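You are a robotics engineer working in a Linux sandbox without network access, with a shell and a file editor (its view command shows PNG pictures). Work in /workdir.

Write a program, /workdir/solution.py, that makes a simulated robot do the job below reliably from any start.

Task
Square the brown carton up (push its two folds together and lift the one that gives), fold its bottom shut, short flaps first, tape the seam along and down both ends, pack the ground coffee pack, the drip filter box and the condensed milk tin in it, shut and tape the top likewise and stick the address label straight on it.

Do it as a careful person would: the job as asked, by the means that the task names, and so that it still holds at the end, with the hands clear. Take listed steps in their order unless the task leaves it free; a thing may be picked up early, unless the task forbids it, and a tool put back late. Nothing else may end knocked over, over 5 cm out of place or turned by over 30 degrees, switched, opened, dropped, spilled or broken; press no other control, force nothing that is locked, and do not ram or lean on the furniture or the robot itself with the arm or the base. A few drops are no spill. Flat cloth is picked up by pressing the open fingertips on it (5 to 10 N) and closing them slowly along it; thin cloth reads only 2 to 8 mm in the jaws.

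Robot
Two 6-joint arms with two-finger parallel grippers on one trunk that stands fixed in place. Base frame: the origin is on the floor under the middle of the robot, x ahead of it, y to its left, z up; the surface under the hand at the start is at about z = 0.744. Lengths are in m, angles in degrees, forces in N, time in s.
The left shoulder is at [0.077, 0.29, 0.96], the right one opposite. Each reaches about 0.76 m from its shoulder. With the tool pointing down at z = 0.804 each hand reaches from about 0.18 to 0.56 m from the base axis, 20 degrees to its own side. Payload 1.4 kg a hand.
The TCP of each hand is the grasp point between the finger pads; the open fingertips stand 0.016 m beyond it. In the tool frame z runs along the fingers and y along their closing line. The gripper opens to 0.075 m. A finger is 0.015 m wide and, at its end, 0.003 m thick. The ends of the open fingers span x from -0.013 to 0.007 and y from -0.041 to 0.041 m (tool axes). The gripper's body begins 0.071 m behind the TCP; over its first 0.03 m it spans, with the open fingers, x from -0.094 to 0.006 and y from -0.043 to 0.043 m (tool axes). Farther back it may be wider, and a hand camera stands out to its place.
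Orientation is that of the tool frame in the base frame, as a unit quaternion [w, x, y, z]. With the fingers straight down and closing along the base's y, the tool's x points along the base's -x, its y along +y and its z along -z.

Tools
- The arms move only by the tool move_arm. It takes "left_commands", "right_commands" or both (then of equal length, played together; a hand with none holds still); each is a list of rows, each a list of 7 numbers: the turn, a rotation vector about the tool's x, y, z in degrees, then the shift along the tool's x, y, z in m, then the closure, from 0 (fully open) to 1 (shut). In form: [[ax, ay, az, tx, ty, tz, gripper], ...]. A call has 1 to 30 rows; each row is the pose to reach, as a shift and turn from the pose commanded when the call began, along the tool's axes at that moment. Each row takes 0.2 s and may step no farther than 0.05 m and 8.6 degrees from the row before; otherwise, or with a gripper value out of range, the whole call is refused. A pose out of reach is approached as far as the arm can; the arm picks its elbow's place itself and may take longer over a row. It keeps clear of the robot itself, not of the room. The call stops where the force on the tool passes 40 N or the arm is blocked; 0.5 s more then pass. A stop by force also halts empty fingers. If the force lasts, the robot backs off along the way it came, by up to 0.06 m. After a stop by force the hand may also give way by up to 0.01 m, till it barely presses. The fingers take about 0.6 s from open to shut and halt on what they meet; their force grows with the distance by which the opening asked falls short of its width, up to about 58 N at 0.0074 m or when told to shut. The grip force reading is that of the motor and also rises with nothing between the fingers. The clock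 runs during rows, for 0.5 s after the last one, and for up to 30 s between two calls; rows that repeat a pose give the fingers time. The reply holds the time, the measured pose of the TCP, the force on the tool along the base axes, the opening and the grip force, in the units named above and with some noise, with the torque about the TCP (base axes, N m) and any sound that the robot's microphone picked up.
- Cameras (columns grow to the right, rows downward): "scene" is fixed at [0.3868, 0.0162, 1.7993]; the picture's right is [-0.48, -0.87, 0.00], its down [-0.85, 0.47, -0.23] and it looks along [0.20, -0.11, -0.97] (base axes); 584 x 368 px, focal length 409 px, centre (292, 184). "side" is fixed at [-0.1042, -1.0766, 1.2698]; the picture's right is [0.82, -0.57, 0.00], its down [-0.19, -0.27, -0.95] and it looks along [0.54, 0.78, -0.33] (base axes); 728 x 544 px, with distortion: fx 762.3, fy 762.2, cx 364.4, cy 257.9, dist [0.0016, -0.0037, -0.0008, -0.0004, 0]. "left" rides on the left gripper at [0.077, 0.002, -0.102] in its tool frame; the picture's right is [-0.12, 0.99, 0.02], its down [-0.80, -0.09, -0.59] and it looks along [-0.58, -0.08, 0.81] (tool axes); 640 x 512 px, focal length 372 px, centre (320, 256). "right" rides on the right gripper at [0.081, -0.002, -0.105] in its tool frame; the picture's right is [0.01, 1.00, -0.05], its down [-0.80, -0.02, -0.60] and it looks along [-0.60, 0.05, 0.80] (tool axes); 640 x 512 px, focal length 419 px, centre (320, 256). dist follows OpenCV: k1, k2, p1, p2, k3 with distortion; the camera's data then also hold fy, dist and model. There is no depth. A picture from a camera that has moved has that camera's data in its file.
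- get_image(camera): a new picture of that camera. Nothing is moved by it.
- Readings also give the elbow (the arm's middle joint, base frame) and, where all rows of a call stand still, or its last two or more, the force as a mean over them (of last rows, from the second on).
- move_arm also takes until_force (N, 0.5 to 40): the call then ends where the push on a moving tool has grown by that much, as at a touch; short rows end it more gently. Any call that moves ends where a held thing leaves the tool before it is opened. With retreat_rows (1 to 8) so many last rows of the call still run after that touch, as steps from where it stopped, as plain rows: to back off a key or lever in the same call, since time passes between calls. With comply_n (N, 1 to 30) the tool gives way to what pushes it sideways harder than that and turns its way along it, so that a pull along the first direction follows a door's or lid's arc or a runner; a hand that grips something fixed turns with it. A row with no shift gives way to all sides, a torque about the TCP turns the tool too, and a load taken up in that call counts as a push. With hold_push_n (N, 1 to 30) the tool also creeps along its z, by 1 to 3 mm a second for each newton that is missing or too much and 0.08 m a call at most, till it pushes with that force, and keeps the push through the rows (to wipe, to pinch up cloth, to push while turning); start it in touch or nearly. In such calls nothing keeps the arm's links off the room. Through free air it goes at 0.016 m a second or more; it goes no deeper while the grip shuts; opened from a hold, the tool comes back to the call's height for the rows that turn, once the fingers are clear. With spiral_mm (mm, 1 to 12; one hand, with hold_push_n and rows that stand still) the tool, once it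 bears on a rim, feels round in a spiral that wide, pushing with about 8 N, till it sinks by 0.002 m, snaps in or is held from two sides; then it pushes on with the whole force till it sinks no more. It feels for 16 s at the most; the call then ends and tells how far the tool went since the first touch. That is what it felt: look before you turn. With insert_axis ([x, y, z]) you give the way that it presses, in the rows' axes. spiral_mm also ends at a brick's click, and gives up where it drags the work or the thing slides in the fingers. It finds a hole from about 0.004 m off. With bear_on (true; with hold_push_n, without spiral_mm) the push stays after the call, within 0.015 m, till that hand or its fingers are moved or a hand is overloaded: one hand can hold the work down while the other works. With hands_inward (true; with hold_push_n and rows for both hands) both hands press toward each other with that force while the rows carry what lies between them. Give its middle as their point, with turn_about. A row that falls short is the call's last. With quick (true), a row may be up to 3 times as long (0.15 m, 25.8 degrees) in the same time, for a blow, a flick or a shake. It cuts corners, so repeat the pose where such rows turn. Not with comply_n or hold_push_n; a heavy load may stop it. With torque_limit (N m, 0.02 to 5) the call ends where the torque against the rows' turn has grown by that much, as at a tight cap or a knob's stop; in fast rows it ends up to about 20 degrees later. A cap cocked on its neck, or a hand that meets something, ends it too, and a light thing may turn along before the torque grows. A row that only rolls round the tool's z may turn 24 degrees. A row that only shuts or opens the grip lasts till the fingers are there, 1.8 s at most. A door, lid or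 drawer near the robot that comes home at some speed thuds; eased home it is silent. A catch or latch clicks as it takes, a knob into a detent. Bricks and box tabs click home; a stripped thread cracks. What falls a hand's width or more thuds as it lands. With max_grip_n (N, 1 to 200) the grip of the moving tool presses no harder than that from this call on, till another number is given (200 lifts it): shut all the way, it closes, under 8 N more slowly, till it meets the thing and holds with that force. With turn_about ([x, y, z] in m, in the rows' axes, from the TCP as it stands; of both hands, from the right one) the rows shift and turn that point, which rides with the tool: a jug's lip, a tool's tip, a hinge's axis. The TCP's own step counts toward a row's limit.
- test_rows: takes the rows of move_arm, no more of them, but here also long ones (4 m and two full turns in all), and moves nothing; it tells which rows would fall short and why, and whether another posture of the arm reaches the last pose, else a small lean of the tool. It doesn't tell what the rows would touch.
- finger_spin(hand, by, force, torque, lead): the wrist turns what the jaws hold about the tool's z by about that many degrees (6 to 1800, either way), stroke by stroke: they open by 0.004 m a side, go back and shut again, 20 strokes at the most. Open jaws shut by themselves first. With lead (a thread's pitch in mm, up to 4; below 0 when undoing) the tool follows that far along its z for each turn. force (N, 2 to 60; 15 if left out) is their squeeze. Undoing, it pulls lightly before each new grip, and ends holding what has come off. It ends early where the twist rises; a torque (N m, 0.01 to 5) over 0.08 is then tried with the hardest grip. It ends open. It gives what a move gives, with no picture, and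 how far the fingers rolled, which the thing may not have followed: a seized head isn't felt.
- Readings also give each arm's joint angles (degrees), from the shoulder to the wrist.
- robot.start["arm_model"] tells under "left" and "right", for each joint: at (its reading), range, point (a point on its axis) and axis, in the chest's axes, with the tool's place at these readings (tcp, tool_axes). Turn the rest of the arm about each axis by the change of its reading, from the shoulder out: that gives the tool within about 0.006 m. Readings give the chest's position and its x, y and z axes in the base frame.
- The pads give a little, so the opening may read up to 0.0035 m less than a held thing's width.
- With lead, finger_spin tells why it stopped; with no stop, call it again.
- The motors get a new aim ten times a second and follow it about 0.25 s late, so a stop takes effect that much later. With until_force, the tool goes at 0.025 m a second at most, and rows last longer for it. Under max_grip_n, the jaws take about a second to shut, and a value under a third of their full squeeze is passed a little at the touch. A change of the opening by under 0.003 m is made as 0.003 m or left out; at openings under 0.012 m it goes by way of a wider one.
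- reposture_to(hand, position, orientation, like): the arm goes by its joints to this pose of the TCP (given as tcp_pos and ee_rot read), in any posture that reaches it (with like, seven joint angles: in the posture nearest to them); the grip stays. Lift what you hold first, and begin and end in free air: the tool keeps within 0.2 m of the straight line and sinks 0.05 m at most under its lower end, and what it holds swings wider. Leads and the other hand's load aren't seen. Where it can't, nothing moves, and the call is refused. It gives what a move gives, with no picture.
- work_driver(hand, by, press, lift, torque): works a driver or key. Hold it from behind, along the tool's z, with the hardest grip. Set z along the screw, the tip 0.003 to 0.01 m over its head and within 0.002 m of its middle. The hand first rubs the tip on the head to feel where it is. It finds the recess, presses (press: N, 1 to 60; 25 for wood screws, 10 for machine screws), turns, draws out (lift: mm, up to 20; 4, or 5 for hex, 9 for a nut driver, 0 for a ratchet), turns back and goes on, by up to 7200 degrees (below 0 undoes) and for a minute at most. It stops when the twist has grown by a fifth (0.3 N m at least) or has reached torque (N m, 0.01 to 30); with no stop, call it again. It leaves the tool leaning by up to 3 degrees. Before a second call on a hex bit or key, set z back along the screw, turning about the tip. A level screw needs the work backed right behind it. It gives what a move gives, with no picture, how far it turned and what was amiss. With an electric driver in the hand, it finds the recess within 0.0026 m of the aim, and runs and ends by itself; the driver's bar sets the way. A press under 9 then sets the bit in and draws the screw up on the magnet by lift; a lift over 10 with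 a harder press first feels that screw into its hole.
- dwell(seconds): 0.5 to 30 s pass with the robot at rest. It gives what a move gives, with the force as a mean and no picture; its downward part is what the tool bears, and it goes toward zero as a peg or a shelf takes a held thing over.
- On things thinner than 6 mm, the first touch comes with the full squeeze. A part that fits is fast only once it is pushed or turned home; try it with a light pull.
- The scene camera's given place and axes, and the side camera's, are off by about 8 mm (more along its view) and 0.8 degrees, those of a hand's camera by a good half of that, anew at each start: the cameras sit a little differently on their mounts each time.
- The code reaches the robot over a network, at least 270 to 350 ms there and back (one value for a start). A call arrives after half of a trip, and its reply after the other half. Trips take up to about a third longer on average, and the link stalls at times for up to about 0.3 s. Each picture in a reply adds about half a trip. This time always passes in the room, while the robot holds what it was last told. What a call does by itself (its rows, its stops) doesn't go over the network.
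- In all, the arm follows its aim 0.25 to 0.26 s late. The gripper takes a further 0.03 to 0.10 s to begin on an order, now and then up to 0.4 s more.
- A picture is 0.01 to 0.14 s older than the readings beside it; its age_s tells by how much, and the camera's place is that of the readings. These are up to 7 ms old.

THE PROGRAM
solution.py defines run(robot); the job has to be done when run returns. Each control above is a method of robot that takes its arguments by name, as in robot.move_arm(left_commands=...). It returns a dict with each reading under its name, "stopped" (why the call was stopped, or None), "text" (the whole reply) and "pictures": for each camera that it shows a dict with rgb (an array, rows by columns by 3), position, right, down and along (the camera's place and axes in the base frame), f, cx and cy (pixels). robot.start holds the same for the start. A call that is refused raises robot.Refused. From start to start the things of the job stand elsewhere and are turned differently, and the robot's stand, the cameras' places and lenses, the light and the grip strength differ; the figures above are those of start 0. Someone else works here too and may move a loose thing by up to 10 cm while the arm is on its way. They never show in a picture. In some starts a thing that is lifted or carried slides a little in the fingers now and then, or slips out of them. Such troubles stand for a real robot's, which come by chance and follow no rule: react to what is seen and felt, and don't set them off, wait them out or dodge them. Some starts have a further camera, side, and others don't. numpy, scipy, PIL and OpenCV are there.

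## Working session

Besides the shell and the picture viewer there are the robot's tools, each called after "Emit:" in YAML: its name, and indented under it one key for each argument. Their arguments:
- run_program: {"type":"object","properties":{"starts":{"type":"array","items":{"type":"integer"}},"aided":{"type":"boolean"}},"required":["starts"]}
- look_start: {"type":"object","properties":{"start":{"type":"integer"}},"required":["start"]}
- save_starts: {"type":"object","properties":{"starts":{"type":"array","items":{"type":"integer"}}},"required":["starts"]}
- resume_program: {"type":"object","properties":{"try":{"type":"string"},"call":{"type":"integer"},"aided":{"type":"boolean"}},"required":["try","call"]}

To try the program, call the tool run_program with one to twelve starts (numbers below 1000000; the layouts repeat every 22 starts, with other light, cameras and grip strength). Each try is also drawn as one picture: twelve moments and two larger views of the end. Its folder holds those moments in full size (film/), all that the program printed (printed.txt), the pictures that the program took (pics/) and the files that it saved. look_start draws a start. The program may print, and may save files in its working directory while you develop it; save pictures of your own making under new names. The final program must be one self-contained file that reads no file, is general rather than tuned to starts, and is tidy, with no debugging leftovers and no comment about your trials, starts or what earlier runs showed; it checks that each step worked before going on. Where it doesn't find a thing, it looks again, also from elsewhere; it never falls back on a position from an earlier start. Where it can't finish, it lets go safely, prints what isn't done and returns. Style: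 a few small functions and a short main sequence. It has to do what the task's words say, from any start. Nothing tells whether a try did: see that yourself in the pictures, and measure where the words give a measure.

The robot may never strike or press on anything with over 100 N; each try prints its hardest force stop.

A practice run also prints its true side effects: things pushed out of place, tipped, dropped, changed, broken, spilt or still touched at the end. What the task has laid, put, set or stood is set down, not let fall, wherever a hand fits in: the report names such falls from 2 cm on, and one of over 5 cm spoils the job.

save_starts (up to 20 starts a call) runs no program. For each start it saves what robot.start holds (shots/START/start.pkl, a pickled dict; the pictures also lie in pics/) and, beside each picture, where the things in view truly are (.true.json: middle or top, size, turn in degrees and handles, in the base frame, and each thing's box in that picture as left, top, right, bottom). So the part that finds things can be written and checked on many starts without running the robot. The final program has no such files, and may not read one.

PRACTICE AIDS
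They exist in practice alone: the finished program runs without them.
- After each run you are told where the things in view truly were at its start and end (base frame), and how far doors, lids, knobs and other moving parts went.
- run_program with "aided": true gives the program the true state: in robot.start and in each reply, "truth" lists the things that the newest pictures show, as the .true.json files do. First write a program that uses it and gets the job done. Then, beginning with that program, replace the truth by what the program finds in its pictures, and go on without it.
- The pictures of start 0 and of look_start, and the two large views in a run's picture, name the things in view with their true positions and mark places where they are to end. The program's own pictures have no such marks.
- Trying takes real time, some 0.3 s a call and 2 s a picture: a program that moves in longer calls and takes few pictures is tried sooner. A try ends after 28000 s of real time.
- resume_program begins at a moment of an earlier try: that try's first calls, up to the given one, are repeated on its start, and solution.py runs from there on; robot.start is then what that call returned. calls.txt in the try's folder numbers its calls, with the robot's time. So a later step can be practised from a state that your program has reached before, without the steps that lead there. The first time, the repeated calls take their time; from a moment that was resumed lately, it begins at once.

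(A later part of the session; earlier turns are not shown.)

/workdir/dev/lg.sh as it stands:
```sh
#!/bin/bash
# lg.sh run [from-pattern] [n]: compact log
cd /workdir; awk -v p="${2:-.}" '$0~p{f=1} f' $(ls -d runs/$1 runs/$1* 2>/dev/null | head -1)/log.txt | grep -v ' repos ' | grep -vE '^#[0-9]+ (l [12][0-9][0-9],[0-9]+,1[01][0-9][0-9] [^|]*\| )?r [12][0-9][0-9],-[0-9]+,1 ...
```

```bash
cd /workdir; cat src/e_*.py src/f_*.py src/j_*.py src/k_*.py src/l_*.py src/m_*.py src/n_*.py src/z_*.py
```

```text
# ---------------------------------------------------------------- things and the room between them

class Thing:
    """A box, or an upright cylinder, about the origin of its pose."""

    def __init__(self, pose, size, is_round=False):
        self.pose, self.half, self.is_round = pose, np.array(size) / 2, is_round

    def at(self, frame):
        return Thing(frame @ self.pose, 2 * self.half, self.is_round)

    def corners(self):
        return self.pose(box_corners(*np.outer(self.half, (-1, 1))))

    def foot(self):
        """Points all over its underside."""
        x, y = (np.linspace(-half, half, int(half / 0.016) + 2) for half in self.half[:2])
        return self.pose(np.stack(np.meshgrid(x, y, -self.half[2]), -1).reshape(-1, 3))

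    def distances(self, points):
        off = np.abs(self.pose.inverse()(points))
        if self.is_round:
            off = np.linalg.norm(off[..., :2], axis=-1, keepdims=True) * X + off * Z
        return np.linalg.norm(np.maximum(off - self.half, 0), axis=-1)


def clearance(points, things, each=False):
    distances = np.min([thing.distances(points) for thing in things], 0)
    return distances if each else distances.min()


FLAP, LONG, SHORT = 0.076, 0.179, 0.105  # a flap; the height of the carton's opening with its other end open, and shut
# Besides looks: the grip in N, the hand's place along the carton, its lean (about the carton's x and y),
# and the height over the table below which its wrist or camera would meet the flaps.
Goods = namedtuple("Goods", "colour size grip place lean lowest")
GOODS = {"ground coffee pack": Goods("brown", (0.115, 0.054, 0.046), 15, 0.005, (18, 0, 0), 0.04),
         "drip filter box": Goods("yellow", (0.059, 0.059, 0.066), 10, -0.062, (-13, 2, 0), 0.076),
         "condensed milk tin": Goods("blue", (0.057, 0.057, 0.06), 25, 0.012, (-13, -4, 0), 0.066)}
TRUNK = Thing(Pose((0, 0, 0.88)), (0.3, 0.84, 0.06))
GUN = Thing(Pose((-0.141, 0.05, 0)), (0.307, 0.125, 0.058))
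FEEDER = Thing(Pose((0, 0.014, -0.0375)), (0.12, 0.142, 0.075))
LEAFLET = Thing(Pose((0.067, 0, 0.132), turn(27 * Y)), (0.03, 0.45, 0.33))
FLAT = Thing(Pose((0.0755, 0, 0.0065)), (0.373, 0.254, 0.013))
HAND_POINTS = np.concatenate([filled(part, 7) for part in hand_solids(Pose(), OPENING)])
HAND_POINTS = HAND_POINTS[np.unique(HAND_POINTS // 0.012, axis=0, return_index=True)[1]]


# ---------------------------------------------------------------- the workplace

MAP_STEP = 0.006
PARK = {"left": np.array([2, -35, 100, 80, 90, 0.0]), "right": np.array([-20, -35, 100, 80, 90, 0.0])}


class Cell:
    """The robot and what it knows of its workplace."""

    def __init__(self, robot):
        self.robot = robot
        self.arms = self.left, self.right = Arm(robot, "left"), Arm(robot, "right")
        self.left.pair = self.right.pair = self.arms
        self.scene_error = np.zeros(6)
        self.table = 0.74
        self.carton = None
        self.tones = {}  # by camera
        self.things = {}  # what stands on the table, by name
        self.fixtures = [TRUNK]  # what the arms themselves have to keep clear of
        self.edge = self.free = None  # the table's front edge, and the distance to what else lies on it
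        self.missed = Pose()  # where a close look last failed to show a thing
        self.stations = {}  # where the carton and the gun are to be, by step
        self.slant = {"front": 0, "back": 0}  # how far the long flaps lean in when let go

    @property
    def idle(self):
        return [arm for arm in self.arms if not arm.busy]

    def park(self, *arms):
        move({arm: arm.swing(PARK[arm.side]) for arm in arms or self.arms})
        for arm in arms or self.arms:
            arm.resync()

    def look(self, arm=None):
        """A picture from an arm's camera, or else from the scene camera, with the arms masked."""
        if arm:
            picture = arm.look()
            solids = arm_solids(arm)[:3] + arm_solids(self.left if arm is self.right else self.right)
        else:
            picture = Picture(self.robot.get_image(camera="scene")["pictures"]["scene"])
            picture.pose = picture.told.nudged(self.scene_error)
            solids = arm_solids(self.left) + arm_solids(self.right)
        picture.hidden = picture.cover([*solids, TRUNK.corners()], 3)
        picture.shades -= self.tones.get(arm, 0)
        return picture

    def survey(self, point):
        """Pictures of a place from the scene camera and from the idle hands, drawn back."""
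        move({arm: [*arm.swing(arm.facing(point)), OPEN] for arm in self.idle})
        return [self.look(arm) for arm in (None, *self.idle)]

    def room(self, points):
        """How far points are from the loose things that are no part of the job."""
        cells = np.moveaxis((points - ground_grid(0, 1)[0, 0])[..., :2] / MAP_STEP, -1, 0)
        return ndimage.map_coordinates(self.free, cells, order=1)

    def inboard(self, points):
        """How far points are inside the table's front edge."""
        return self.edge.inverse()(points)[..., 0]

    def obstacles(self, *but):
        return self.fixtures + [thing for name, thing in self.things.items() if name not in but]


@contextmanager
def holding(arm):
    """Meanwhile the arm is left where it is, on the carton."""
    arm.busy = True
    try:
        yield
    finally:
        arm.busy = False


def calibrate(cell):
    """Finds the flat carton and, with it as a target, the errors of the arms and cameras."""
    cell.park()
    scene = cell.look()
    carton = find_flat(scene, cell.table)
    scene_matches = match_flat(scene, carton, (6, 4, 3), (15, 1))
    views, tips = {}, {}
    for arm in cell.arms:
        pictures = []
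        for q in [arm.facing(carton.p), *viewpoints(arm, carton, 9), arm.facing(carton.p + 0.2 * arm.sign * -Y)]:
            with suppress(Stopped):
                arm.go(*arm.swing(q), OPEN, OPEN)
            pictures.append(cell.look(arm))
        cell.park(arm)
        tips[arm] = find_fingertips(arm, pictures)
        for picture in pictures:
            picture.hidden = cv2.dilate(picture.hidden, np.ones((31, 31)))
        matched = [(picture, match_flat(picture, carton, (70, 45, 25, 12, 6, 4, 3), (20, 4))) for picture in pictures]
        views[arm] = [view for view in matched if len(view[1][0]) > 45]
        if len(views[arm]) < 4:
            raise Failed("the hand cameras did not make out the carton")
    cell.carton, cell.scene_error = fit_errors(cell.arms, views, tips, (scene, scene_matches), carton)
    cell.table = cell.carton.p[2]
    cell.tones = {arm: tone_of([picture for picture, _ in views[arm]], cell.carton) for arm in cell.arms}
    cell.tones[None] = tone_of([scene], cell.carton)
    cell.things["carton"] = FLAT.at(cell.carton)


def front_edge(pictures, middle):
    """The line, as a pose with x inward, along which the dark floor gives way to the lighter, bluer table."""
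    tabletops = [np.where((np.abs(picture.shades[..., 0]) > 0.25) | (picture.hidden > 0), np.nan,
                          picture.shades[..., 2].clip(-0.6, 0.2) - 2 * picture.shades[..., 0]) for picture in pictures]
    grid, best = np.mgrid[-0.36:-0.05:0.005, -0.6:0.6:0.01, 0:1].T[0], (-np.inf,)
    for yaw in range(-60, 61):
        frame = level(*middle, yaw)
        views = np.concatenate([picture.sample(top, frame(grid)) for picture, top in zip(pictures, tabletops)])
        steps = np.nansum((views[:, 4:] - views[:, :-4]).clip(-0.3, 0.3), 0)
        best = max(best, (steps.max(), yaw, grid[0, steps.argmax() + 3, 0]))
    return level(*middle, best[1]) @ Pose(best[2] * X)


def map_table(cell):
    """Finds the table's front edge, the standing leaflet and the loose things that have to be kept clear of."""
    grid = ground_grid(cell.table, MAP_STEP)
    pictures = cell.survey(np.array([0.35, -0.6, cell.table])) + cell.survey(np.array([0.45, 0.13, cell.table]))[1:]
    views = [picture.sample(np.where(picture.hidden[..., None], np.nan, picture.shades), grid) for picture in pictures]
    warm, lime, _ = np.where(np.isnan(views[0]), views[2], views[0]).transpose(2, 0, 1)
    coloured = (grid[..., 1] < -0.4) & ((warm > 0.6) & (lime > 0.12) | (warm < -0.22))
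    cell.free = ndimage.distance_transform_edt(~ndimage.binary_opening(coloured, np.ones((4, 4)))) * MAP_STEP
    cell.edge = front_edge(pictures, cell.carton(FLAT_MIDDLE * X))
    leaflet, _, quality = match(pictures, leaflet_shape, [[cell.edge @ place for place in places((0.3, 0.55, 0.05), (-0.4, 0.4, 0.05), 0, (0, 1))]])
    SEEN("leaflet", leaflet @ Pose(0.0965 * X), (), quality)
    if quality > 0.2:
        cell.fixtures.append(LEAFLET.at(leaflet))


# ---------------------------------------------------------------- folding the flaps
# The erected carton's frame lies in the middle of its upper opening: x to the right along the seam, y away.

HINGE = {"front": level(0, -0.075, 0, 0), "right": level(0.11, 0, -0.0035, 90),
         "back": level(0, 0.075, 0, 180), "left": level(-0.11, 0, -0.0035, -90)}
RIGHT_TILT = turn(24 * X) @ axes(-0.4 * X - Z, -Y)
LEFT_TILT = axes((1.1, -0.55, -1), -Z) @ turn(-20 * Z)
PRESS_TILT = axes(0.8 * X - Z, -X)
PRESS = placing(POINT, np.array([-0.04, 0, 0.004]), PRESS_TILT)


def flap(name, angle):
    return HINGE[name] @ Pose(R=turn(-angle * X))


def stroke(box, R, *places, y=0.0, point=POINT):
    """Tool poses that lead the fingertips through places (x, z) of the carton."""
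    return [box @ placing(point, np.array([x, y, z]), R) for x, z in places]


def roll(arm, box, name, start, end, down=3):
    """Tool poses that turn a long flap, held by its left end, between two angles and bear down lest the carton tilt."""
    way = 1 if name == "back" else -1
    hold = Pose((0.097 * way, 0, 0.057), axes((-way, 0, -0.33), -Z))
    return [arm.pressing(box @ flap(name, angle) @ hold, -down * (angle > start) * Z) for angle in np.linspace(start, end, 6)]


def crease(cell, arm, tilt, holder, *strokes):
    """Pushes a short flap in by strokes of (y, angles); near the held wall, the push hardly skews the carton."""
    box, hold = cell.carton, holder.aim

    def tip(angle, y, off=0.003, force=0):
        face = box @ flap(arm.side, angle)
        return arm.pressing(placing(POINT, face((arm.sign * y, -off, 0.06 - angle / 4400)), box.R @ tilt), force * face.R[:, 1])

    for y, angles in strokes * 2:
        move({arm: [tip(angles[0], y, 0.025), *[tip(angle, y, force=6) for angle in angles]],
              holder: [hold, *[holder.pressing(hold, 4 * np.cos(np.radians(angle)) * arm.sign * box.R[:, 0]) for angle in angles]]},
             speed=0.06)
        SNAP('A')
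        cell.carton = box + (holder.pose(POINT) - hold(POINT)) * [1, 1, 0]
        x, _, z = cell.carton.inverse()(arm.pose(POINT))
        if abs(x) < 0.082 and z < 0.015:
            return
        move({arm: [tip(angles[-1] / 2, y, 0.01), tip(10, y, 0.02)], holder: [hold]}, speed=0.09)
    raise Stopped(f"the {arm.side} short flap jams")


def fold_short_flaps(cell, box):
    """Slides the carton to `box`, creases both short flaps and leaves the right hand holding them down."""
    left, right = cell.arms
    steady = Pose((-0.07, -0.075, 0.055), axes(X - Z, -X))
    right.fly(*stroke(box, RIGHT_TILT, (0.145, 0.11), y=-0.04), SHUT)
    left.fly(cell.carton @ steady @ Pose(-0.08 * Z), OPEN)
    pinch(left, cell.carton @ steady, 200)
    left.go(box @ steady, speed=0.07, spin=15)
    cell.carton = box
    crease(cell, right, RIGHT_TILT, left, (-0.04, range(0, 37, 12)), (-0.005, range(10, 86, 15)))

    steady = cell.carton @ Pose((0.03, -0.075, 0.055), axes(-0.12 * X - Z, -X))
    right.go(*stroke(box, RIGHT_TILT, (0.09, 0.11)))
    left.jaws(0.5)
    left.go(left.aim @ Pose(-0.07 * Z), SHUT, *stroke(box, LEFT_TILT, (-0.15, 0.1), y=-0.05))
    right.go(0.3, right.eased(steady + 0.05 * Z))
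    pinch(right, steady, 200)
    crease(cell, left, LEFT_TILT, right, (-0.057, range(0, 85, 12)))

    right.jaws(OPEN)
    right.go(right.eased(steady + 0.055 * Z))
    above, *down = stroke(cell.carton, RIGHT_TILT, (-0.02, 0.11), (-0.047, 0.02), (-0.048, 0), y=-0.008, point=POINT + 0.04 * Y)
    right.go(above)
    right.go(*down, speed=0.08)
    SNAP('c')


def fold_back_flap(cell):
    """Rolls the back flap over the short ones, which the right hand leaves halfway."""
    (left, right), box = cell.arms, cell.carton
    first, *rest = roll(left, box, "back", 0, 42)
    left.go(*stroke(box, LEFT_TILT, (-0.15, 0.06), y=-0.05), 0.3, first @ Pose(-0.06 * Z))
    pinch(left, first, 200)
    left.go(*rest, speed=0.05)
    SNAP('d')
    right.go(right.aim @ Pose(-0.14 * Z), speed=0.1)
    cell.park(right)
    left.go(*roll(left, box, "back", 42, 82)[1:], speed=0.05)
    cell.slant["back"] = 36
    SNAP('e')
    left.go(*roll(left, box, "back", 82, 42), speed=0.08)
    left.jaws(0.5)
    left.go(left.aim @ Pose(-0.06 * Z))


def fold_front_flap(cell, goal, depth):
    """Slides the carton to `goal` by its front flap, rolls that in and leaves the left hand holding it shut."""
    left, right = cell.arms
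    first, slid = (roll(left, box, "front", cell.slant["front"], 82)[0] for box in (cell.carton, goal))
    left.fly(first @ Pose(-0.06 * Z) + 0.05 * Z, 0.3, first @ Pose(-0.06 * Z))
    pinch(left, first, 200)
    left.go(slid, speed=0.07, spin=15)
    cell.carton = goal
    with holding(left):
        locate_carton(cell, carton_shape(depth, **cell.slant))
    box = cell.carton
    left.go(*roll(left, box, "front", cell.slant["front"], 82), speed=0.05)
    cell.slant["front"] = 36
    SNAP('f')
    above, touching, pinned = map(right.eased, stroke(box, RIGHT_TILT, (0.05, 0.09), (0.05, 0.027), (0.05, 0.009), y=-0.028))
    right.fly(above, SHUT, touching)
    move({left: roll(left, box, "front", 80, 80)[:1], right: [pinned, right.pressing(pinned, -5 * Z)]}, speed=0.04)
    left.jaws(0.85)
    left.go(left.aim @ Pose(-0.048 * Z), speed=0.06)
    SNAP('g')
    press_shut(cell, 0.013)
    right.go(pinned, above)
    SNAP('h')


def press_shut(cell, aside=0.0):
    """Brings both long flaps down with the open left hand, which may come from a little aside."""
    left = cell.left
    way = [cell.carton @ placing(POINT, np.array(point), PRESS_TILT) for point in (
        (-0.15, 0, 0.06), (-0.13, aside, 0.085), (-0.04, aside, 0.08), (-0.04, aside, 0.05), (-0.04, 0, 0.035))]
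    left.fly(way[0], OPEN, *way[1:3])
    left.go(*way[3:], cell.carton @ PRESS, 0.3, speed=0.05)
    bear_down(cell)
    cell.slant = {"front": 65, "back": 65}


def bear_down(cell):
    cell.left.go(cell.left.pressing(cell.carton @ PRESS, -16 * Z), speed=0.05)


def shut(cell, end, depth):
    """Folds in the flaps that are not creased yet and leaves the left hand holding them all down."""
    if not cell.slant["back"]:
        locate_carton(cell, carton_shape(depth))
        fold_short_flaps(cell, cell.stations["fold " + end] + depth * Z)
        fold_back_flap(cell)
    locate_carton(cell, carton_shape(depth, **cell.slant))
    if cell.slant["front"] < 50:
        fold_front_flap(cell, cell.stations["tape " + end] + depth * Z, depth)
    else:
        press_shut(cell)


# ---------------------------------------------------------------- taping

ROLLER = 0.0125
SHUT_BOX = np.array([0.1118, 0.0768, 0.002])  # half length, half width and top of the shut carton


def tape_seam(cell, held):
    """Rolls tape up the right end, along the seam and down the left end, while the left hand holds the carton."""
    (left, right), box = cell.arms, cell.carton
    end, _, top = SHUT_BOX

    def at(x, z, facing, lean, force, off=0.0):
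        """The aim that presses the roller on the point (x, z) of a face turned `facing` degrees from the top."""
        normal = turn(facing * Y) @ Z
        gun = Pose([x, 0, z] + (ROLLER + off) * normal, turn(-lean * Y) @ axes(-Y, -Z))
        return right.pressing(box @ gun @ held, -force * box.R @ normal, held.inverse().p)

    def expect_roller(x):
        expect(box.inverse()((right.pose @ held.inverse()).p)[0] < x + 0.025, "the gun's roller is caught")

    right.fly(at(end, 0.06, 90, 15, 0, 0.08), at(end, -0.068, 90, 15, 0, 0.03))
    SNAP('i')
    right.go(at(end, -0.068, 90, 15, 0), at(end, -0.068, 90, 15, 6), at(end, -0.012, 90, 15, 6),
             *[at(end, top, facing, 15, 1) for facing in (90, 60, 30, 0)],
             at(end - 0.01, top, 0, 15, 7), at(0.025, top, 0, 5, 7), speed=0.035)
    SNAP('j')
    expect_roller(0.025)
    hold = box @ placing(POINT, np.array([-0.06, 0.055, top]), axes(turn(-52 * Z) @ turn(-68 * Y) @ -Z, -Z))
    left.go(*stroke(box, PRESS_TILT, (-0.04, 0.004), (-0.07, 0.03)), SHUT, hold + 0.03 * Z, speed=0.1)
    left.go(hold, left.pressing(hold, -15 * Z), speed=0.05)
    SNAP('k')
    right.go(at(-0.04, top, 0, 35, 7), at(0.01 - end, top, 0, 52, 7), speed=0.035, spin=20)
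    SNAP('l')
    expect_roller(0.01 - end)
    right.go(at(-end, top, 0, 53, 3), at(-end - 0.03, top, 0, 53, 0), at(-end, -0.028, -90, 53, 0, 0.018),
             at(-end, -0.028, -90, 53, 0), at(-end, -0.028, -90, 53, 5), speed=0.035)
    right.go(at(-end, -0.07, -90, 53, 5), speed=0.035)
    SNAP('n')
    right.go(at(-end, -0.072, -90, 45, 4), at(-end, -0.072, -90, 40, 0), speed=0.05, spin=15)
    right.go(at(-end, -0.06, -90, 35, 0, 0.04), at(-end, 0.06, -90, 25, 0, 0.06), speed=0.08, spin=20)
    SNAP('o')
    left.go(hold, hold + 0.04 * Z + 0.05 * box.R[:, 1])
    cell.park(left)
    right.go(at(0.1, top, 0, 15, 0, 0.07), at(end, 0.06, 90, 15, 0, 0.08))


def is_taped(cell):
    """Whether the hand cameras show tape, warmer than the card beside it, along the seam and down both ends."""
    end, _, top = SHUT_BOX
    along, across = np.meshgrid(np.r_[-0.158, -0.14, -0.1:0.11:0.02, 0.14, 0.158], (-0.042, -0.012, 0.012, 0.042))
    points = cell.carton(np.stack([along.clip(-end, end), across, top - (np.abs(along) - end).clip(0)], -1))
    pictures = [cell.look(cell.left)]
    view = cell.carton @ Pose((0.18, -0.058, 0.07), turn(-40 * Z) @ axes(-Z, X))
    cell.right.fly(cell.right.eased(view + 0.04 * Z), cell.right.eased(view))
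    pictures.append(cell.look(cell.right))
    lift(cell.right, 0.04)
    contrast = [-0.5, 0.5, 0.5, -0.5] @ np.where(along < 0.07, *(picture.sample(picture.shades[..., 0], points) for picture in pictures))
    NOTE("tape", (100 * contrast).round())
    return not (contrast < 0.08).any()


def fetch_gun(cell, depth):
    """Takes up the gun for taping; returns the hand's pose on it."""
    held = take_gun(cell, insist(bring_gun, cell, "gun rest"), GUN_GRIPS[0])
    lift(cell.right, depth + 0.06)
    return held


def shut_and_tape(cell, end, depth):
    """Shuts and tapes the upper end of the carton; tells whether it is seen to be taped."""
    shape = carton_shape(depth, 90, 90)
    shut(cell, end, depth)
    MARK('shut_' + end)
    with holding(cell.left):
        locate_carton(cell, shape)
        NOTE("press", (1000 * cell.carton.inverse()(cell.left.pose(POINT))).round())
        expect(abs(cell.carton.inverse()(cell.left.pose(POINT))[1]) < 0.02, "the hand does not hold both long flaps")
        held = cell.held = insist(fetch_gun, cell, depth)
    bear_down(cell)
    tape_seam(cell, held)
    set_down(cell.right, cell.stations["gun rest"] @ held, depth + 0.06)
    locate_carton(cell, shape)
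    expect(is_taped(cell), "the tape has gaps")
    cell.slant = {"front": 0, "back": 0}
    return True


# ---------------------------------------------------------------- packing

FLOOR = 0.0075


def stow(cell, name, grip):
    """Takes one of the goods with the right hand and sets it down in the carton."""
    arm, goods, thing = cell.right, GOODS[name], cell.things[name]
    tilt = turn(goods.lean) @ DOWN
    foot = thing.at(Pose(R=tilt) @ (thing.pose @ grip).inverse()).corners()[:, 2].min()

    def over(share, height):
        """Tool pose this high over the thing's place, and that share of the way to its wall."""
        place = (goods.place * (0.5 + share / 2), share * y, max(FLOOR - foot, goods.lowest) + height - SHORT)
        return arm.eased(cell.carton @ Pose(place, tilt))

    pick_goods(cell, arm, name, grip)
    y = np.sign(goods.lean[0]) * (0.058 - arm.gap / 2)
    lift(arm, 0.21)
    arm.fly(over(0.3, 0.2), speed=0.12)
    expect_unmoved(cell, carton_shape(SHORT))
    arm.go(over(0.3, 0.14), over(0.5, 0.09), over(1, 0.05), speed=0.08)
    arm.go(over(1, 0), speed=0.04)
    SNAP('s')
    expect(arm.gap > 0.03 and arm.pose.p[2] < arm.aim.p[2] + 0.018, f"the {name} did not reach the carton's floor")
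    arm.origin = None
    del cell.things[name]
    arm.jaws(max(1 - (arm.gap + 0.012) / OPENING, OPEN))
    arm.go(over(0.8, 0.045), speed=0.06)
    arm.go(over(0.3, 0.11), over(0.3, 0.18))


def pack(cell, name):
    """Brings one of the goods within the right hand's reach, or into the carton; tells whether it is in."""
    if name not in cell.things:
        return True
    locate_carton(cell, carton_shape(SHORT))
    thing = find_goods(cell, name)
    obstacles, grips = cell.obstacles(name), top_grips(thing, [(0, 0)])

    def best_grip(place):
        return best_of(grips, lambda grip: grip_merit(cell, cell.right, place @ grip, obstacles))

    grip, merit = best_grip(thing.pose)
    if merit > 0:
        stow(cell, name, grip)
    elif not shift_goods(cell, name, lambda place: best_grip(place)[1]):
        raise Failed(f"the {name} cannot be brought within reach")
    return name not in cell.things


# ---------------------------------------------------------------- labelling

LABEL_PLACE = level(0, 0.03, 0.002, -90)


def laying(box, way, angle, up=0.0):
    """The left hand as it holds the label, raised by an angle, with its far end over its place."""
    return box @ LABEL_PLACE @ placing(POINT, [0, 0.057, up] - 0.099 * turn(-angle * X) @ Y, turn(-27 * X) @ axes(Y, way * X))


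def peel_label(cell):
    """Pinches the label's free end and draws it off the feeder; returns which way round the hand is."""
    left, label = cell.left, find_label(cell)
    grips = [(label @ Pose((0, -0.056, 0), turn(-tilt * X) @ axes(Y, way * X)), way) for tilt in (25, 30, 35, 40) for way in (-1, 1)]
    others = cell.obstacles("feeder")
    (grip, way), merit = best_of(grips, lambda pair: min(grip_merit(cell, left, pair[0], others), 0.6, reach_merit(
        cell, left, laying(cell.carton, pair[1], 35, 0.04), laying(cell.carton, pair[1], 4))))
    NOTE("label grip", way, merit)
    left.fly(left.eased(grip @ Pose(-0.07 * Z) + 0.08 * Z), 0.5)
    shift = left.settle(grip @ Pose(-0.05 * Z))
    seen, _, quality = match([cell.look(left), cell.look()], label_shape, [[label]])
    CLOSE(label, seen, quality)
    expect(seen.distance(label)[0] < 0.02, "the label has been moved")
    left.go(grip + shift + 0.003 * Z, speed=0.04)
    left.jaws(SHUT, max_grip_n=200)
    back = -0.03 * label.R[:, 1]
    left.go(left.aim + back + 0.01 * Z, left.aim + 2 * back + 0.07 * Z, speed=0.03)
    SNAP('v')
    lift(left, 0.08)
    return way


def dab(cell, x, y):
    """Presses the right fingertips on a point of the carton's top."""
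    right = cell.right
    above, touching = map(right.eased, stroke(cell.carton, RIGHT_TILT, (x, 0.025), (x, 0.004), y=y))
    return [above, touching, right.pressing(touching, -5 * Z), touching, above]


def stick_label(cell):
    """Lays the label on the carton and presses it on; tells whether it is seen to lie straight there."""
    left, right = cell.arms
    locate_carton(cell, carton_shape(SHORT, 90, 90))
    place = cell.carton @ LABEL_PLACE
    seen, _, quality = match([cell.look(), cell.look(right)], lambda: label_shape()[:1], [[place]])
    CLOSE(place, seen, quality)
    if quality > 0.3 and seen.distance(place)[0] < 0.06:
        if seen.distance(place)[1] > 8:
            print("The label does not lie straight.")
        return True
    way, box = peel_label(cell), cell.carton
    left.fly(laying(box, way, 35, 0.04), speed=0.12)
    SNAP('w')
    left.go(*[laying(box, way, angle) for angle in (35, 25, 15, 8, 4)], speed=0.03)
    above, *press, lifted, _ = dab(cell, 0.04, 0.03)
    right.fly(above + 0.04 * Z, SHUT)
    right.go(*press, speed=0.04)
    SNAP('x')
    left.jaws(0.85)
    left.go(left.aim - 0.04 * box.R[:, 0], speed=0.03)
    cell.park(left)
    right.go(lifted, above, *[pose for x in (0.04, 0, -0.045) for y in (0.008, 0.052) for pose in dab(cell, x, y)], speed=0.06)
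    lift(right, 0.08)
    return False


# ---------------------------------------------------------------- the job

def clear_away(cell, name, zones):
    """Moves one of the goods out of the zones; tells whether it needs no moving, or cannot be moved."""
    thing = find_goods(cell, name)
    foot = thing.pose.inverse()(thing.foot())
    return clearance(thing.foot(), zones) > 0.008 or not shift_goods(cell, name, lambda place: min(
        clearance(place(foot), zones) / 0.03 - 0.3, 1.3 - 2 * np.linalg.norm(place.p[:2] - [0.4, 0.1])))


def look_around(cell):
    calibrate(cell)
    MARK('cal')
    map_table(cell)
    find_label(cell)
    for name in GOODS:
        find_goods(cell, name)
    cell.stations["gun home"] = find_gun(cell)
    return True


def make_room(cell):
    """Clears the middle of the table and slides the flat carton there."""
    zones = plan_stations(cell)
    squaring = [zone.at(level(0.43, -0.13, cell.table, -95)) for zone in (FLAT, SQUARING_HANDS)]
    cell.stations["gun rest"], _ = plan_gun_rest(cell, cell.stations["gun home"], [*zones, *squaring, cell.things["carton"]])
    insist(bring_gun, cell, "gun rest")
    flat, _ = plan_squaring(cell)
    zones += squaring_zones(cell, flat)
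    for name in GOODS:
        if clearance(cell.things[name].foot(), zones) < 0.008:
            insist(clear_away, cell, name, zones)
    MARK('cleared')
    return insist(drag_flat, cell, flat)


def make_way(cell):
    """Slides the parcel off the gun's own place; tells whether that is free."""
    shape, home = carton_shape(SHORT, 90, 90), GUN.at(cell.stations["gun home"])
    locate_carton(cell, shape)
    if clearance(cell.things["carton"].foot(), [home]) > 0.03:
        return True
    goal, _ = best_of(places((0.34, 0.48, 0.02), (-0.22, 0, 0.02), cell.table, (-100, -60, 10)),
                      lambda foot: min(clearance(FOOTPRINT.at(foot).foot(), [home, *cell.obstacles("carton")]) / 0.07,
                                       cell.inboard(foot.p) / 0.09, 1.2 - np.linalg.norm((foot.p - cell.carton.p)[:2])),
                      lambda foot: min(reach_merit(cell, arm, *poses) + 0.5 for arm, poses in clasp(cell, foot, (0, 0.08, 0.03, 0)).items()))
    slide(cell, goal, 0, 0.075, shape)
    move(clasp(cell, goal, (0, 0.075, 0, 9), (0, 0.075, 0, 0), (0, 0.08, 0.03, 0), (0, 0.17, 0.05, 0)), speed=0.09)
    return False


def job():
    """The steps in their order: what each does, its function and its arguments."""
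    return [("finding the things", look_around),
            ("making room", make_room),
            ("squaring the carton up", square_up, cycle((0.007, 0.009, 0.005))),
            ("standing it on its top", stand_up, "fold bottom", LONG),
            ("shutting and taping its bottom", shut_and_tape, "bottom", LONG),
            ("laying it down", tip_over),
            ("standing it on its bottom", stand_up, "pack", SHORT),
            *[(f"packing the {name}", pack, name) for name in GOODS],
            ("shutting and taping its top", shut_and_tape, "top", SHORT),
            ("sticking the label on", stick_label),
            ("freeing the tape gun's place", make_way),
            ("putting the tape gun back", bring_gun, "gun home")]


def run(robot):
    cell, steps = Cell(robot), job()
    try:
        while steps:
            _, step, *args = steps[0]
            insist(step, cell, *args)
            del steps[0]
    except (Failed, robot.Refused) as trouble:
        print(f"Not done: {', '.join(step[0] for step in steps)} ({trouble}).")
        retreat(cell)
    with suppress(Stopped):
        cell.park()


def SNAP(*a): pass
def MARK(*a): pass
def SEEN(*a): pass
def CLOSE(*a): pass
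def NOTE(*a): pass
```

```bash
cd /workdir; cat dev/harness.py; cat dev/final.py; cat dev/ed.py; cat dev/dry2.py; cat solution.py
```

```text
"""dev only: logging proxy, checkpoints"""
import pickle,glob,os,sys,time,numpy as np,cv2
np.set_printoptions(precision=3,suppress=True,linewidth=200)
def I(v): return ','.join(str(int(round(x))) for x in v)
LOG=[None]
def log(*a):
    with open('log.txt','a') as f: print(*a,file=f)
class Proxy:
    def __init__(s,robot):
        s.r=robot; s.start=robot.start; s.Refused=robot.Refused; s.n=0; s.T={}; s.cell=None; s.tag='p'; s.gauge=None; s.seen={}
        s.upd(robot.start); s.cams=['side']
    def upd(s,r):
        for t in r.get('truth',[]): s.T[t['name']]=t; s.seen[t['name']]=s.n
    def __getattr__(s,name):
        if name.startswith('__') or name=='dry': raise AttributeError(name)
        def f(**kw):
            s.save(s.n); s.n+=1; r=getattr(s.r,name)(**kw); s.upd(r)
            if name=='get_image':
                c=kw['camera']; p=r['pictures'][c]; fn=f'{s.n:03d}_{s.tag}_{c}'
                cv2.imwrite(fn+'.png',p['rgb'][...,::-1])
                pickle.dump(dict({k:v for k,v in p.items() if k!='rgb'},T=dict(s.T),cell=s.dump()),open(fn+'.pkl','wb'))
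            else:
                L=[]
                for a in (s.cell.arms if s.cell else []):
                    h=a.side
                    if h+'_tcp_pos' in r:
                        a.note(r); e=''
                        if h+'_commands' in kw:
                            row=kw[h+'_commands'][-1]; from sol import turn,turn_of
                            w=a.chain(a.wanted)[0]; e=f"d={I((a.reading.p-w.p)*1000)}/{w.distance(a.reading)[1]:.0f}"
                            if not r['stopped']:
                                with open('stiff.txt','a') as fh: print(a.sign,*a.joints(a.command@type(a.command)(row[3:6],turn(row[:3]))),*a.joints(a.reading),*a.force,*r.get(h+'_torque',[0,0,0]),file=fh)
                        if e or kw.get('hand')==h: L.append(f"{h[0]} {I(a.pose.p*1000)} {e} F={I(a.force)} g={a.gap*1000:.0f}")
                extra=[l for l in r['text'].split('\n') if l and not l.startswith(('time_s','left_','right_','chest','left joints allow','right joints allow','stops so far'))]
                log(f"#{s.n}"+('' if name=='move_arm' else ' '+name[:5]),' | '.join(L),*[x.replace(' hand out of reach, approached as far as the arm can',' OOR')[:130] for x in extra])
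            return r
        return f
    def dump(s):
        c=s.cell
        if c is None: return None
        for o in (c,*c.arms): o.robot=None
        b=pickle.dumps(c)
        for o in (c,*c.arms): o.robot=s
        return b
    def save(s,name):
        os.makedirs('st',exist_ok=True); pickle.dump(dict(cell=s.dump(),n=s.n,T=s.T,gauge=s.gauge),open(f'st/state_{name}.pkl','wb'))
    def mark(s,name): s.save(name); s.save(s.n); log('MARK',name,s.n)
    def snap(s,tag,*cams):
        s.tag=tag
        for c in cams or ('side' if 'side' in s.cams else 'scene',):
            try: s.get_image(camera=c)
            except s.Refused:
                if not cams and not hasattr(s,'dry') and c=='side': s.cams=[]; s.get_image(camera='scene')
        s.tag='p'; log('  ',tag,s.carton())
    def carton(s):
        T=s.T; c=T.get('brown carton')
        if c is None: return ''
        return f"[{I(np.array(c['centre'])*1000)} yaw {c['yaw']:.0f} tilt {c['tilt']}{'' if s.seen['brown carton']==s.n else ' old'}] "+' '.join(''.join(w[0] for w in k.split()[2:])+f"={t['now']:.0f}" for k,t in sorted(T.items()) if 'now' in t and abs(t['now'])>1 and not(abs(t['now']-90)<.6 and ('bottom' in k or 'wall' in k)) and s.seen.get(k)==s.n and 'back wall' not in k and not('right wall' in k and s.seen.get('brown carton left wall')==s.n))
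def begin(robot,state=None):
    import sol
    p=Proxy(robot)
    if state:
        run,name=state
        if '_' not in run: run+='_'+os.getcwd().split('_')[-1]
        d=pickle.load(open(sorted(glob.glob(f'/workdir/runs/{run}*/**/state_{name}.pkl',recursive=True))[-1],'rb'))
        p.cell=pickle.loads(d['cell']); p.n=d['n']; p.T={**d['T'],**p.T}; p.gauge=d['gauge']; p.seen={k:0 for k in p.T}
        for o in (p.cell,*p.cell.arms): o.robot=p
        for a in p.cell.arms: a.pair=p.cell.arms
    else: p.cell=sol.Cell(p)
    return p,p.cell
def loadpic(f):
    import sol
    d=pickle.load(open(f,'rb')); d['rgb']=cv2.imread(f[:-4]+'.png')[...,::-1]; cell=pickle.loads(d['cell']); cam=f[:-4].split('_')[-1]
    class R:
        def get_image(s,camera): return {'pictures':{camera:d}}
    for o in (cell,*cell.arms): o.robot=R()
    return (sol.Picture(d) if cam=='side' else cell.look({'left':cell.left,'right':cell.right}.get(cam))),cell,d['T']
def flat_pose(p,c):
    import sol; from util import flat_truth
    t=p.T['brown carton']; return sol.level(*t['centre'][:2],c.table,t['yaw'])
def hold(p,arm,pose,force=(0,0,0),n=1):
    pass
def rest_of(fn,after,**v):
    import inspect,textwrap,sol
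    src=inspect.getsource(fn); head=src[src.index('\n')+1:]; i=head.index(after); i=head.index('\n',i)+1
    import re
    defs=''.join(re.findall(r'    def .*\n(?:(?:        .*)?\n)+',head[:i]))
    exec('def _f():\n'+defs+head[i:]+'\n_f()',dict(vars(sol),**v))

def hooks(p,c):
    import sol
    def seen(name,pose,form,q):
        t=p.T.get(name); e='?'
        if t and 'carton' not in name: e=I((pose.p-t['centre']-p.gauge)[:2]*1000)+'/'+I([sol.wrap(sol.heading(pose.R[:,0])-t['yaw'],90)])+('' if p.n-p.seen[name]<3 else ' old')+(' true '+I(np.array(t['size'])*1000) if len(form) else '')
        if 'carton' in name and 'brown carton back wall' in p.T:
            m=(np.array(p.T['brown carton']['centre'])+p.T['brown carton back wall']['centre'])/2+p.gauge
            e=I((pose([.075*np.sin(np.radians(90-p.T.get('brown carton left wall',{'now':88})['now'])),0,-.0505])-m)@pose.R*1000)+'/'+I([sol.wrap(sol.heading(pose.R[:,0])-p.T['brown carton']['yaw'],180)])+' '+p.carton()
        log('  SEEN',name[:6],I(pose.p[:2]*1000),I([sol.heading(pose.R[:,0])]),I(np.array(form)*(1 if 'carton' in name else 1000)),f'q={q:.2f} err',e)
    sol.CLOSE=lambda a,b,q:log('  CLOSE',I((b.p-a.p)[:2]*1000),I([a.distance(b)[1]]),f'q={q:.2f}')
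    sol.SEEN=seen; sol.SNAP=p.snap; sol.MARK=p.mark
def gauge(p,c):
    t=p.T.get('brown carton')
    p.gauge=c.carton.p-[*t['centre'][:2],t['foot_top_z'][0]] if t else np.zeros(3); log('gauge',I(p.gauge*1000))

def guarded(p,f):
    import sol,traceback
    try: f()
    except sol.Failed as e: log('FAILED',e); print('FAILED',e)
    except Exception: log('FAILED',traceback.format_exc()[-900:]); print('CRASH')
    p.mark('end')

NAMES='seen room tube inverted bottom lying upright coffee drip tin top label way home'.split()
def drive(robot,state=None,first='seen',last='home',snaps=True,pre=None,tries=7):
    """runs the job's steps first..last (named by the mark that follows them)"""
    import sol
    p,c=begin(robot,state); hooks(p,c)
    def mark(n):
        if n=='cal': gauge(p,c)
        p.mark(n)
    sol.MARK=mark; sol.NOTE=lambda *a:log('  NOTE',*[round(x,3) if isinstance(x,float) else x for x in a])
    def snap(t):
        if not snaps or (snaps is not True and t not in snaps): return
        p.snap(t)
        if t in 'ijklno' and 'red tape gun' in p.T:
            from exp import rep; log('     ',rep(p,c))
    sol.SNAP=snap
    def job():
        if pre: pre(p,c)
        for n,(_,step,*args) in list(zip(NAMES,sol.job()))[NAMES.index(first):NAMES.index(last)+1]:
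            sol.insist(step,c,*args,tries=tries if n in ('bottom','top') else 7); p.mark(n)
    guarded(p,job)
import glob,re
s=''.join(open(f).read() for f in sorted(glob.glob('/workdir/src/*.py')) if 'z_dev' not in f)
s=re.sub(r'^ *(SNAP|MARK|SEEN|CLOSE|NOTE)\(.*\n','',s,flags=re.M).replace('cell.held = ','')
s=re.sub(r'\b(quality|merit)_\b','_',s)
open('/workdir/solution.py','w').write(s.rstrip()+'\n'); compile(s,'s','exec'); print(s.count('\n'),'lines')
import glob
def _f(f): return glob.glob('/workdir/src/'+f[0]+'_*.py')[0]
def sub(f,a,b,n=1):
    f=_f(f); s=open(f).read(); assert a in s,(f,a); open(f,'w').write(s.replace(a,b) if n==0 else s.replace(a,b,n))
def cut(f,a,b,new):
    f=_f(f); s=open(f).read(); i=s.index(a); j=s.index(b,i) if b else len(s); open(f,'w').write(s[:i]+new+s[j:])
"""whole job on an ideal robot and world; prints the worst margins by step"""
from p2 import *
import sol; from exp import balls,gapb
REC=[]
def fmove(ways,speed=.18,spin=36,**o):
    import traceback
    fn=[f for f in traceback.extract_stack() if f.filename.endswith('sol.py') and f.name not in('go','fly','settle','lift')][-1]
    for row in plan_rows(ways,.18,36):
        for a in ways:
            a.aim,a.grip=row[a]; a.wanted=np.clip(a.solve(a.aim),JOINT_LOW,JOINT_HIGH); a.reading=a.command=a.chain(a.wanted)[0]; a.gap=.003 if fn.name=='pinch' else .055
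        REC.append((f'{fn.name}:{fn.lineno}',{x:x.aim for x in a.pair},list(ways)))
    return 'rip'
sol.move=fmove; sol.expect_unmoved=lambda *a:None; sol.span=lambda c:.355; sol.is_taped_=sol.is_taped
class FP:
    pose=Pose(); hidden=0; shades=np.zeros((2,2,3)); cover=lambda *a:0
    def sample(s,im,P): return np.array([0,1,1,0.])[:,None]+0*P[...,0]
sol.Cell.look=lambda *a:FP()
W={}
sol.match=lambda pics,shape,g,*a:(g[0][0],(),W.get('q',1))
def fcarton(c,shape,*g,least=0):
    c.survey(c.carton.p)
    if W.pop('no',0): return False
    if g: c.carton=g[0]
    k=shape()[0][1]; c.things['carton']=Thing(c.carton@Pose((k.min(0)+k.max(0))/2),np.ptp(k,axis=0)); return True
sol.find_carton=fcarton
def seen(c,k,f): c.survey(c.things[k].pose.p); return f(c.things[k])
sol.find_goods=lambda c,n:seen(c,n,lambda t:t); sol.find_gun=lambda c:seen(c,'gun',lambda t:t.pose@GUN.pose.inverse()); sol.find_label=lambda c:seen(c,'feeder',lambda t:t.pose@FEEDER.pose.inverse())
f=lambda p:I([*p.p[:2]*1000,heading(p.R[:,0])])
def wrapf(name,after):
    o=getattr(sol,name)
    def g(*a): r=o(*a); after(r,*a); return r
    g.__name__=name; setattr(sol,name,g)
OUT=[]
def a1(r,c,st): c.things['gun']=GUN.at(c.stations[st])
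wrapf('bring_gun',a1)
def a2(r,c,n,w): W['shift']=r; OUT.append(n[:4]+(':NONE' if not r[0] else ':'+r[0].side[0]+f(r[2])))
wrapf('plan_shift',a2)
def a3(r,c,n,w):
    if r: c.things[n].pose=W['shift'][2]
wrapf('shift_goods',a3)
def a4(r,c,g): c.carton=g
wrapf('drag_flat',a4)
wrapf('plan_squaring',lambda r,c:OUT.append(f'flat {f(r[0])} m{r[1]:.2f}'))
wrapf('plan_gun_rest',lambda r,*a:OUT.append(f'rest {f(GUN.at(r[0]).pose)} m{r[1]:.2f}'))
wrapf('slide',lambda r,c,g,y,*a:y or OUT.append('slide '+f(g)))
sol.NOTE=lambda k,*a:OUT.append(f'{k} {a[-1]:.2f}') if k in('raising','label grip') and a[-1]<.3 else k=='STOPPED' and OUT.append(f'STOP {a}')
def worst(c):
    w={}
    def up(k,v,lim,at):
        if v<lim: w[k]=min(w.get(k,(9e9,)),(round(v),at))
    for at,poses,moving in REC:
        B={a:balls(a,a.chain(np.clip(a.joints(p),JOINT_LOW,JOINT_HIGH))[0]) for a,p in poses.items()}
        up('arms',gapb(*B.values())*1000,-8,at)
        for a in moving:
            q=a.joints(poses[a]); m=np.minimum(q-JOINT_LOW,JOINT_HIGH-q); up(f'{a.side[0]}q{m.argmin()}',m.min(),-1,at)
            for k,t,lim in [('trunk',TRUNK,-14)]+[('leaf',t,-8) for t in c.fixtures[1:]]+[('feed',c.things['feeder'],-12)]: up(a.side[0]+k,(t.distances(B[a][8:-2,:3])-B[a][8:-2,3]).min()*1000,lim,at)
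    REC.clear(); return ' '.join(f'{k}{v}@{at}' for k,(v,at) in w.items())
def go(s):
    c,T,pic=pickle.load(open('/workdir/dev/lay.pkl','rb'))[s]; OUT.clear(); t=time.time()
    for n,(_,step,*args) in list(zip(NAMES,sol.job()))[1:]:
      try:
        if n=='tube': W['no']=1; step(c,*args); c.carton=c.carton@Pose(-.04*X)@LYING
        elif n in('inverted','upright'): step(c,*args); c.carton=c.stations[args[0]]+args[1]*Z
        elif n=='lying': step(c); c.carton=c.stations['tip']@Pose(.024*Y)@LYING
        elif n=='label': W['q']=0; step(c); W['q']=1
        else: insist(step,c,*args)
      except Failed as e: OUT.append(f'FAILED {e}')
      w=worst(c)
      if w: OUT.append(f'[{n}: {w}]')
    return f'{s} ({time.time()-t:.0f}s) '+'; '.join(OUT)
if __name__=='__main__':
    from multiprocessing import Pool
    for r in Pool(2).map(go,[int(x) for x in sys.argv[1:]] or list(pickle.load(open('/workdir/dev/lay.pkl','rb')))): print(r)
import sys; sys.path.insert(0,'/workdir/dev')
for m in ('sol','harness','exp','stub'): sys.modules.pop(m,None)
from sol import *
from harness import *
def run(robot):
    p,c=begin(robot,('073_start11','bottom')); hooks(p,c); L,R=c.arms
    def foot():
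        p.snap('z'); t=p.T['brown carton']; yaw=wrap(t['yaw']+70,180)-70
        m=level(*(t['centre']+p.gauge),yaw)([0,.075,0]); return level(m[0],m[1],c.table,yaw)
    def cl(F,tl,*steps):
        return {a:[a.pressing(placing(POINT,F((a.sign*(.1158+off),y,z)),tl[a]),-f*a.sign*F.R[:,0]) for y,z,off,f in steps] for a in c.arms}
    def rel():
        p.snap('y'); t=p.T['brown carton']; W=Pose(t['centre']+p.gauge,turn((wrap(t['yaw']+70,180)-70)*Z)@turn((90-t['tilt'])*X))
        return ' '.join([str(t['centre'][2]),str(t['tilt'])]+[I(W.inverse()(a.pose(POINT))*1000) for a in c.arms])
    A={L:axes((0.4,-0.7,-0.6),-Z),R:axes((0.2,0.85,-0.72),-Z)}
    B={L:axes((0.15,-0.8,-0.6),Z),R:axes((0.15,0.8,-0.6),Z)}
    C={L:axes((0.2,-0.6,-1),-X),R:axes((0.2,0.6,-1),-X)}
    D={L:axes((0.4,-0.9,-0.3),-X),R:axes((0.3,0.9,-0.3),-X)}
    def job():
        for name,tl,y,f in (('turn',A,0,9),('A0',A,0,9),('A45',A,-.045,9),('A45hard',A,-.045,18),('B45',B,-.045,9),('C45',C,-.045,9),('D45',D,-.045,9),('A45soft',A,-.045,4),('A20',A,-.02,9)):
            F=foot(); z=.127
            fly({a:[a.eased(P[0]),SHUT,P[1]] for a,P in cl(F,tl,(y,z+.09,.05,0),(y,z,.03,0)).items()})
            move(cl(F,tl,(y,z,0,0),(y,z,0,f)),speed=.05); r0=rel()
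            if name=='turn':
                G=c.stations['tip']; W=[cl(F.toward(G,s),tl,(y,z,0,f)) for s in np.linspace(0,1,6)]; move({a:[w[a][0] for w in W] for a in c.arms},speed=.06); F=G
            move(cl(F,tl,(y,z+.025,0,f)),speed=.04); r1=rel()
            log('TEST',name,r0,'->',r1,[round(a.margin(a.aim)) for a in c.arms])
            move(cl(F,tl,(y,z,0,f),(y,z,0,0),(y,z,.04,0),(y,z+.12,.06,0)),speed=.07)
    guarded(p,job)
```

```bash
cd /workdir; W=150 dev/lg.sh 073_start13 'MARK seen' 45; echo ======; W=150 dev/lg.sh 073_start11 'MARK lying' 30
```

```text
MARK seen 77
  SEEN red ta 158,-567 -58  q=0.82 err 4,-2/0
#82 r 108,-515,866 d=1,6,0/2 F=1,0,2 g=75
#84 r 107,-518,806 d=-1,2,0/1 F=0,0,3 g=75
  CLOSE -1,2 0 q=0.85
#86 r 109,-524,761 d=0,2,-1/1 F=0,0,2 g=75
#87 r 110,-526,760 d=1,0,-2/0 F=1,4,6 g=22
#88 r 112,-531,822 d=2,-6,3/1 F=0,0,-6 g=22
#89 r 95,-606,823 d=2,-4,3/1 F=0,3,-5 g=22
#90 r 95,-602,789 d=1,0,4/1 F=1,0,-2 g=22
#91 r 95,-605,763 d=1,-4,3/1 F=0,-1,-3 g=22
#92 r 88,-602,923 d=1,-5,-1/1 F=0,0,-2 g=75
  SEEN red ta 154,-631 -37  q=0.82 err 6,-2/2
  SEEN ground 376,-22 115 105,48,41 q=0.87 err -1,1/0 true 108,52,39
#101 l 376,-23,877 d=1,-1,1/1 F=-4,5,-2 g=75
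#103 l 375,-24,815 d=-1,-2,-1/1 F=0,0,1 g=75
#104 l 377,-24,816 d=1,-3,-1/1 F=3,-3,0 g=75
#105 l 375,-21,815 d=0,-1,-2/1 F=4,-7,-1 g=75
  CLOSE 3,-2 0 q=0.69
#107 l 378,-23,774 d=-1,-1,1/1 F=-1,1,2 g=75
#108 l 379,-25,772 d=0,-3,-1/1 F=-1,1,-1 g=45
#109 l 380,-26,868 d=1,-3,-3/1 F=1,-1,-3 g=44
#110 l 533,176,867 d=-2,1,-4/1 F=7,-3,-1 g=44
#111 l 534,177,796 d=-1,2,0/0 F=0,0,1 g=44
#112 l 535,175,771 d=0,0,0/0 F=-1,0,1 g=44
#113 l 535,175,937 d=0,0,1/1 F=-1,1,-1 g=75
  SEEN ground 530,175 61 106,43,45 q=0.82 err -3,0/1 true 108,52,39
  SEEN conden 470,74 -1 55,57,60 q=0.56 err -2,2/28 true 57,57,58
#122 l 471,74,894 d=0,0,0/0 F=-6,4,-2 g=75
#123 l 471,73,834 d=1,-1,0/1 F=-1,1,2 g=75
  CLOSE 3,0 4 q=0.56
#125 l 472,72,790 d=-1,-1,1/1 F=0,0,1 g=75
#126 l 473,72,788 d=0,-1,-1/1 F=-1,0,2 g=56
#127 l 473,72,886 d=0,-2,-3/1 F=-3,3,-3 g=56
#128 l 545,209,888 d=-39,-65,-1/8 F=-4,-4,-3 g=56 stopped in row 10 (left hand): the force on the tool passed its limit at 57 N (the readings are from
  NOTE STOPPED clear_away stopped in row 10 (left hand): the force on the tool passed its limit at 57 N (the readings are from after the stop)
#129 l 546,212,999 d=2,3,0/2 F=-2,1,-4 g=56
#130 l 476,75,996 d=3,2,-3/1 F=3,-3,0 g=56
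#132 l 471,72,813 d=-3,-1,-1/1 F=-6,4,-2 g=56
#133 l 471,73,788 d=-3,-1,-1/1 F=-1,-2,3 g=56
#134 l 472,73,954 d=-1,0,0/0 F=0,0,-2 g=75
#135 l 468,76,1122 d=1,-1,3/1 F=4,-3,3 g=75
  SEEN conden 467,72 79 55,57,59 q=0.55 err -2,1/18 true 57,57,58
#140 l 466,74,895 d=-1,2,1/0 F=-7,3,-2 g=75
#142 l 468,73,834 d=0,1,0/1 F=-5,3,1 g=75
======
MARK lying 350
  SEEN carton 444,-154 -82 -2 q=0.91 err 6,-2,-7/0 [480,-161,888 yaw -82 tilt 180] btf=7 ltf=1 lw=88
  NOTE raising 0.847
#355 l 353,-86,909 d=2,2,12/3 F=-1,2,6 g=75
  CLOSE -6,-7 3 q=0.88
#358 l 387,-135,887 d=-3,-2,1/2 F=-1,3,2 g=0
  NOTE STOPPED stand_up the fingers missed the flap
#359 l 362,-99,1021 d=1,0,7/2 F=2,0,-1 g=74
  SEEN carton 500,-207 -83 -2 q=0.91 err 7,-2,-7/-1 [536,-214,888 yaw -82 tilt 180] btf=7 ftf=2 lw=88 rtf=2
  NOTE raising 1
#364 l 413,-136,909 d=4,1,12/3 F=-2,2,5 g=74
  CLOSE -4,-5 1 q=0.86
#367 l 444,-187,889 d=-2,-4,3/1 F=-2,2,2 g=0
  NOTE STOPPED stand_up the fingers missed the flap
#368 l 420,-148,1020 d=2,0,6/2 F=0,0,-2 g=75
  SEEN carton 557,-258 -80 -2 q=0.92 err 7,-2,-11/0 [590,-263,888 yaw -80 tilt 180] btf=7 ftf=2 ltf=-1 lw=88 rtf=2
  NOTE raising 1
#373 l 465,-192,910 d=2,1,13/3 F=0,1,5 g=75
  CLOSE -3,-4 2 q=0.86
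#376 l 501,-239,891 d=-2,-3,5/2 F=0,-1,0 g=0
  NOTE STOPPED stand_up the fingers missed the flap
#377 l 473,-204,1020 d=0,0,6/2 F=0,1,-3 g=74
  SEEN carton 606,-313 -87 -2 q=0.92 err 7,-2,-11/-1 [639,-323,888 yaw -86 tilt 180] ftf=2 ltf=-1 rtf=2
  NOTE raising -1.451
#382 l 523,-240,911 d=3,-1,15/3 F=-2,5,4 g=74
  CLOSE -5,-12 0 q=0.91
#385 l 553,-290,887 d=-1,-3,1/2 F=3,-4,0 g=0
  NOTE STOPPED stand_up the fingers missed the flap
#386 l 529,-251,1020 d=1,-1,6/2 F=0,1,-3 g=75
  SEEN carton 588,-374 -117 -2 q=0.91 err 21,-2,9/-1 [618,-408,888 yaw -116 tilt 180] ftf=1 ltf=1
```

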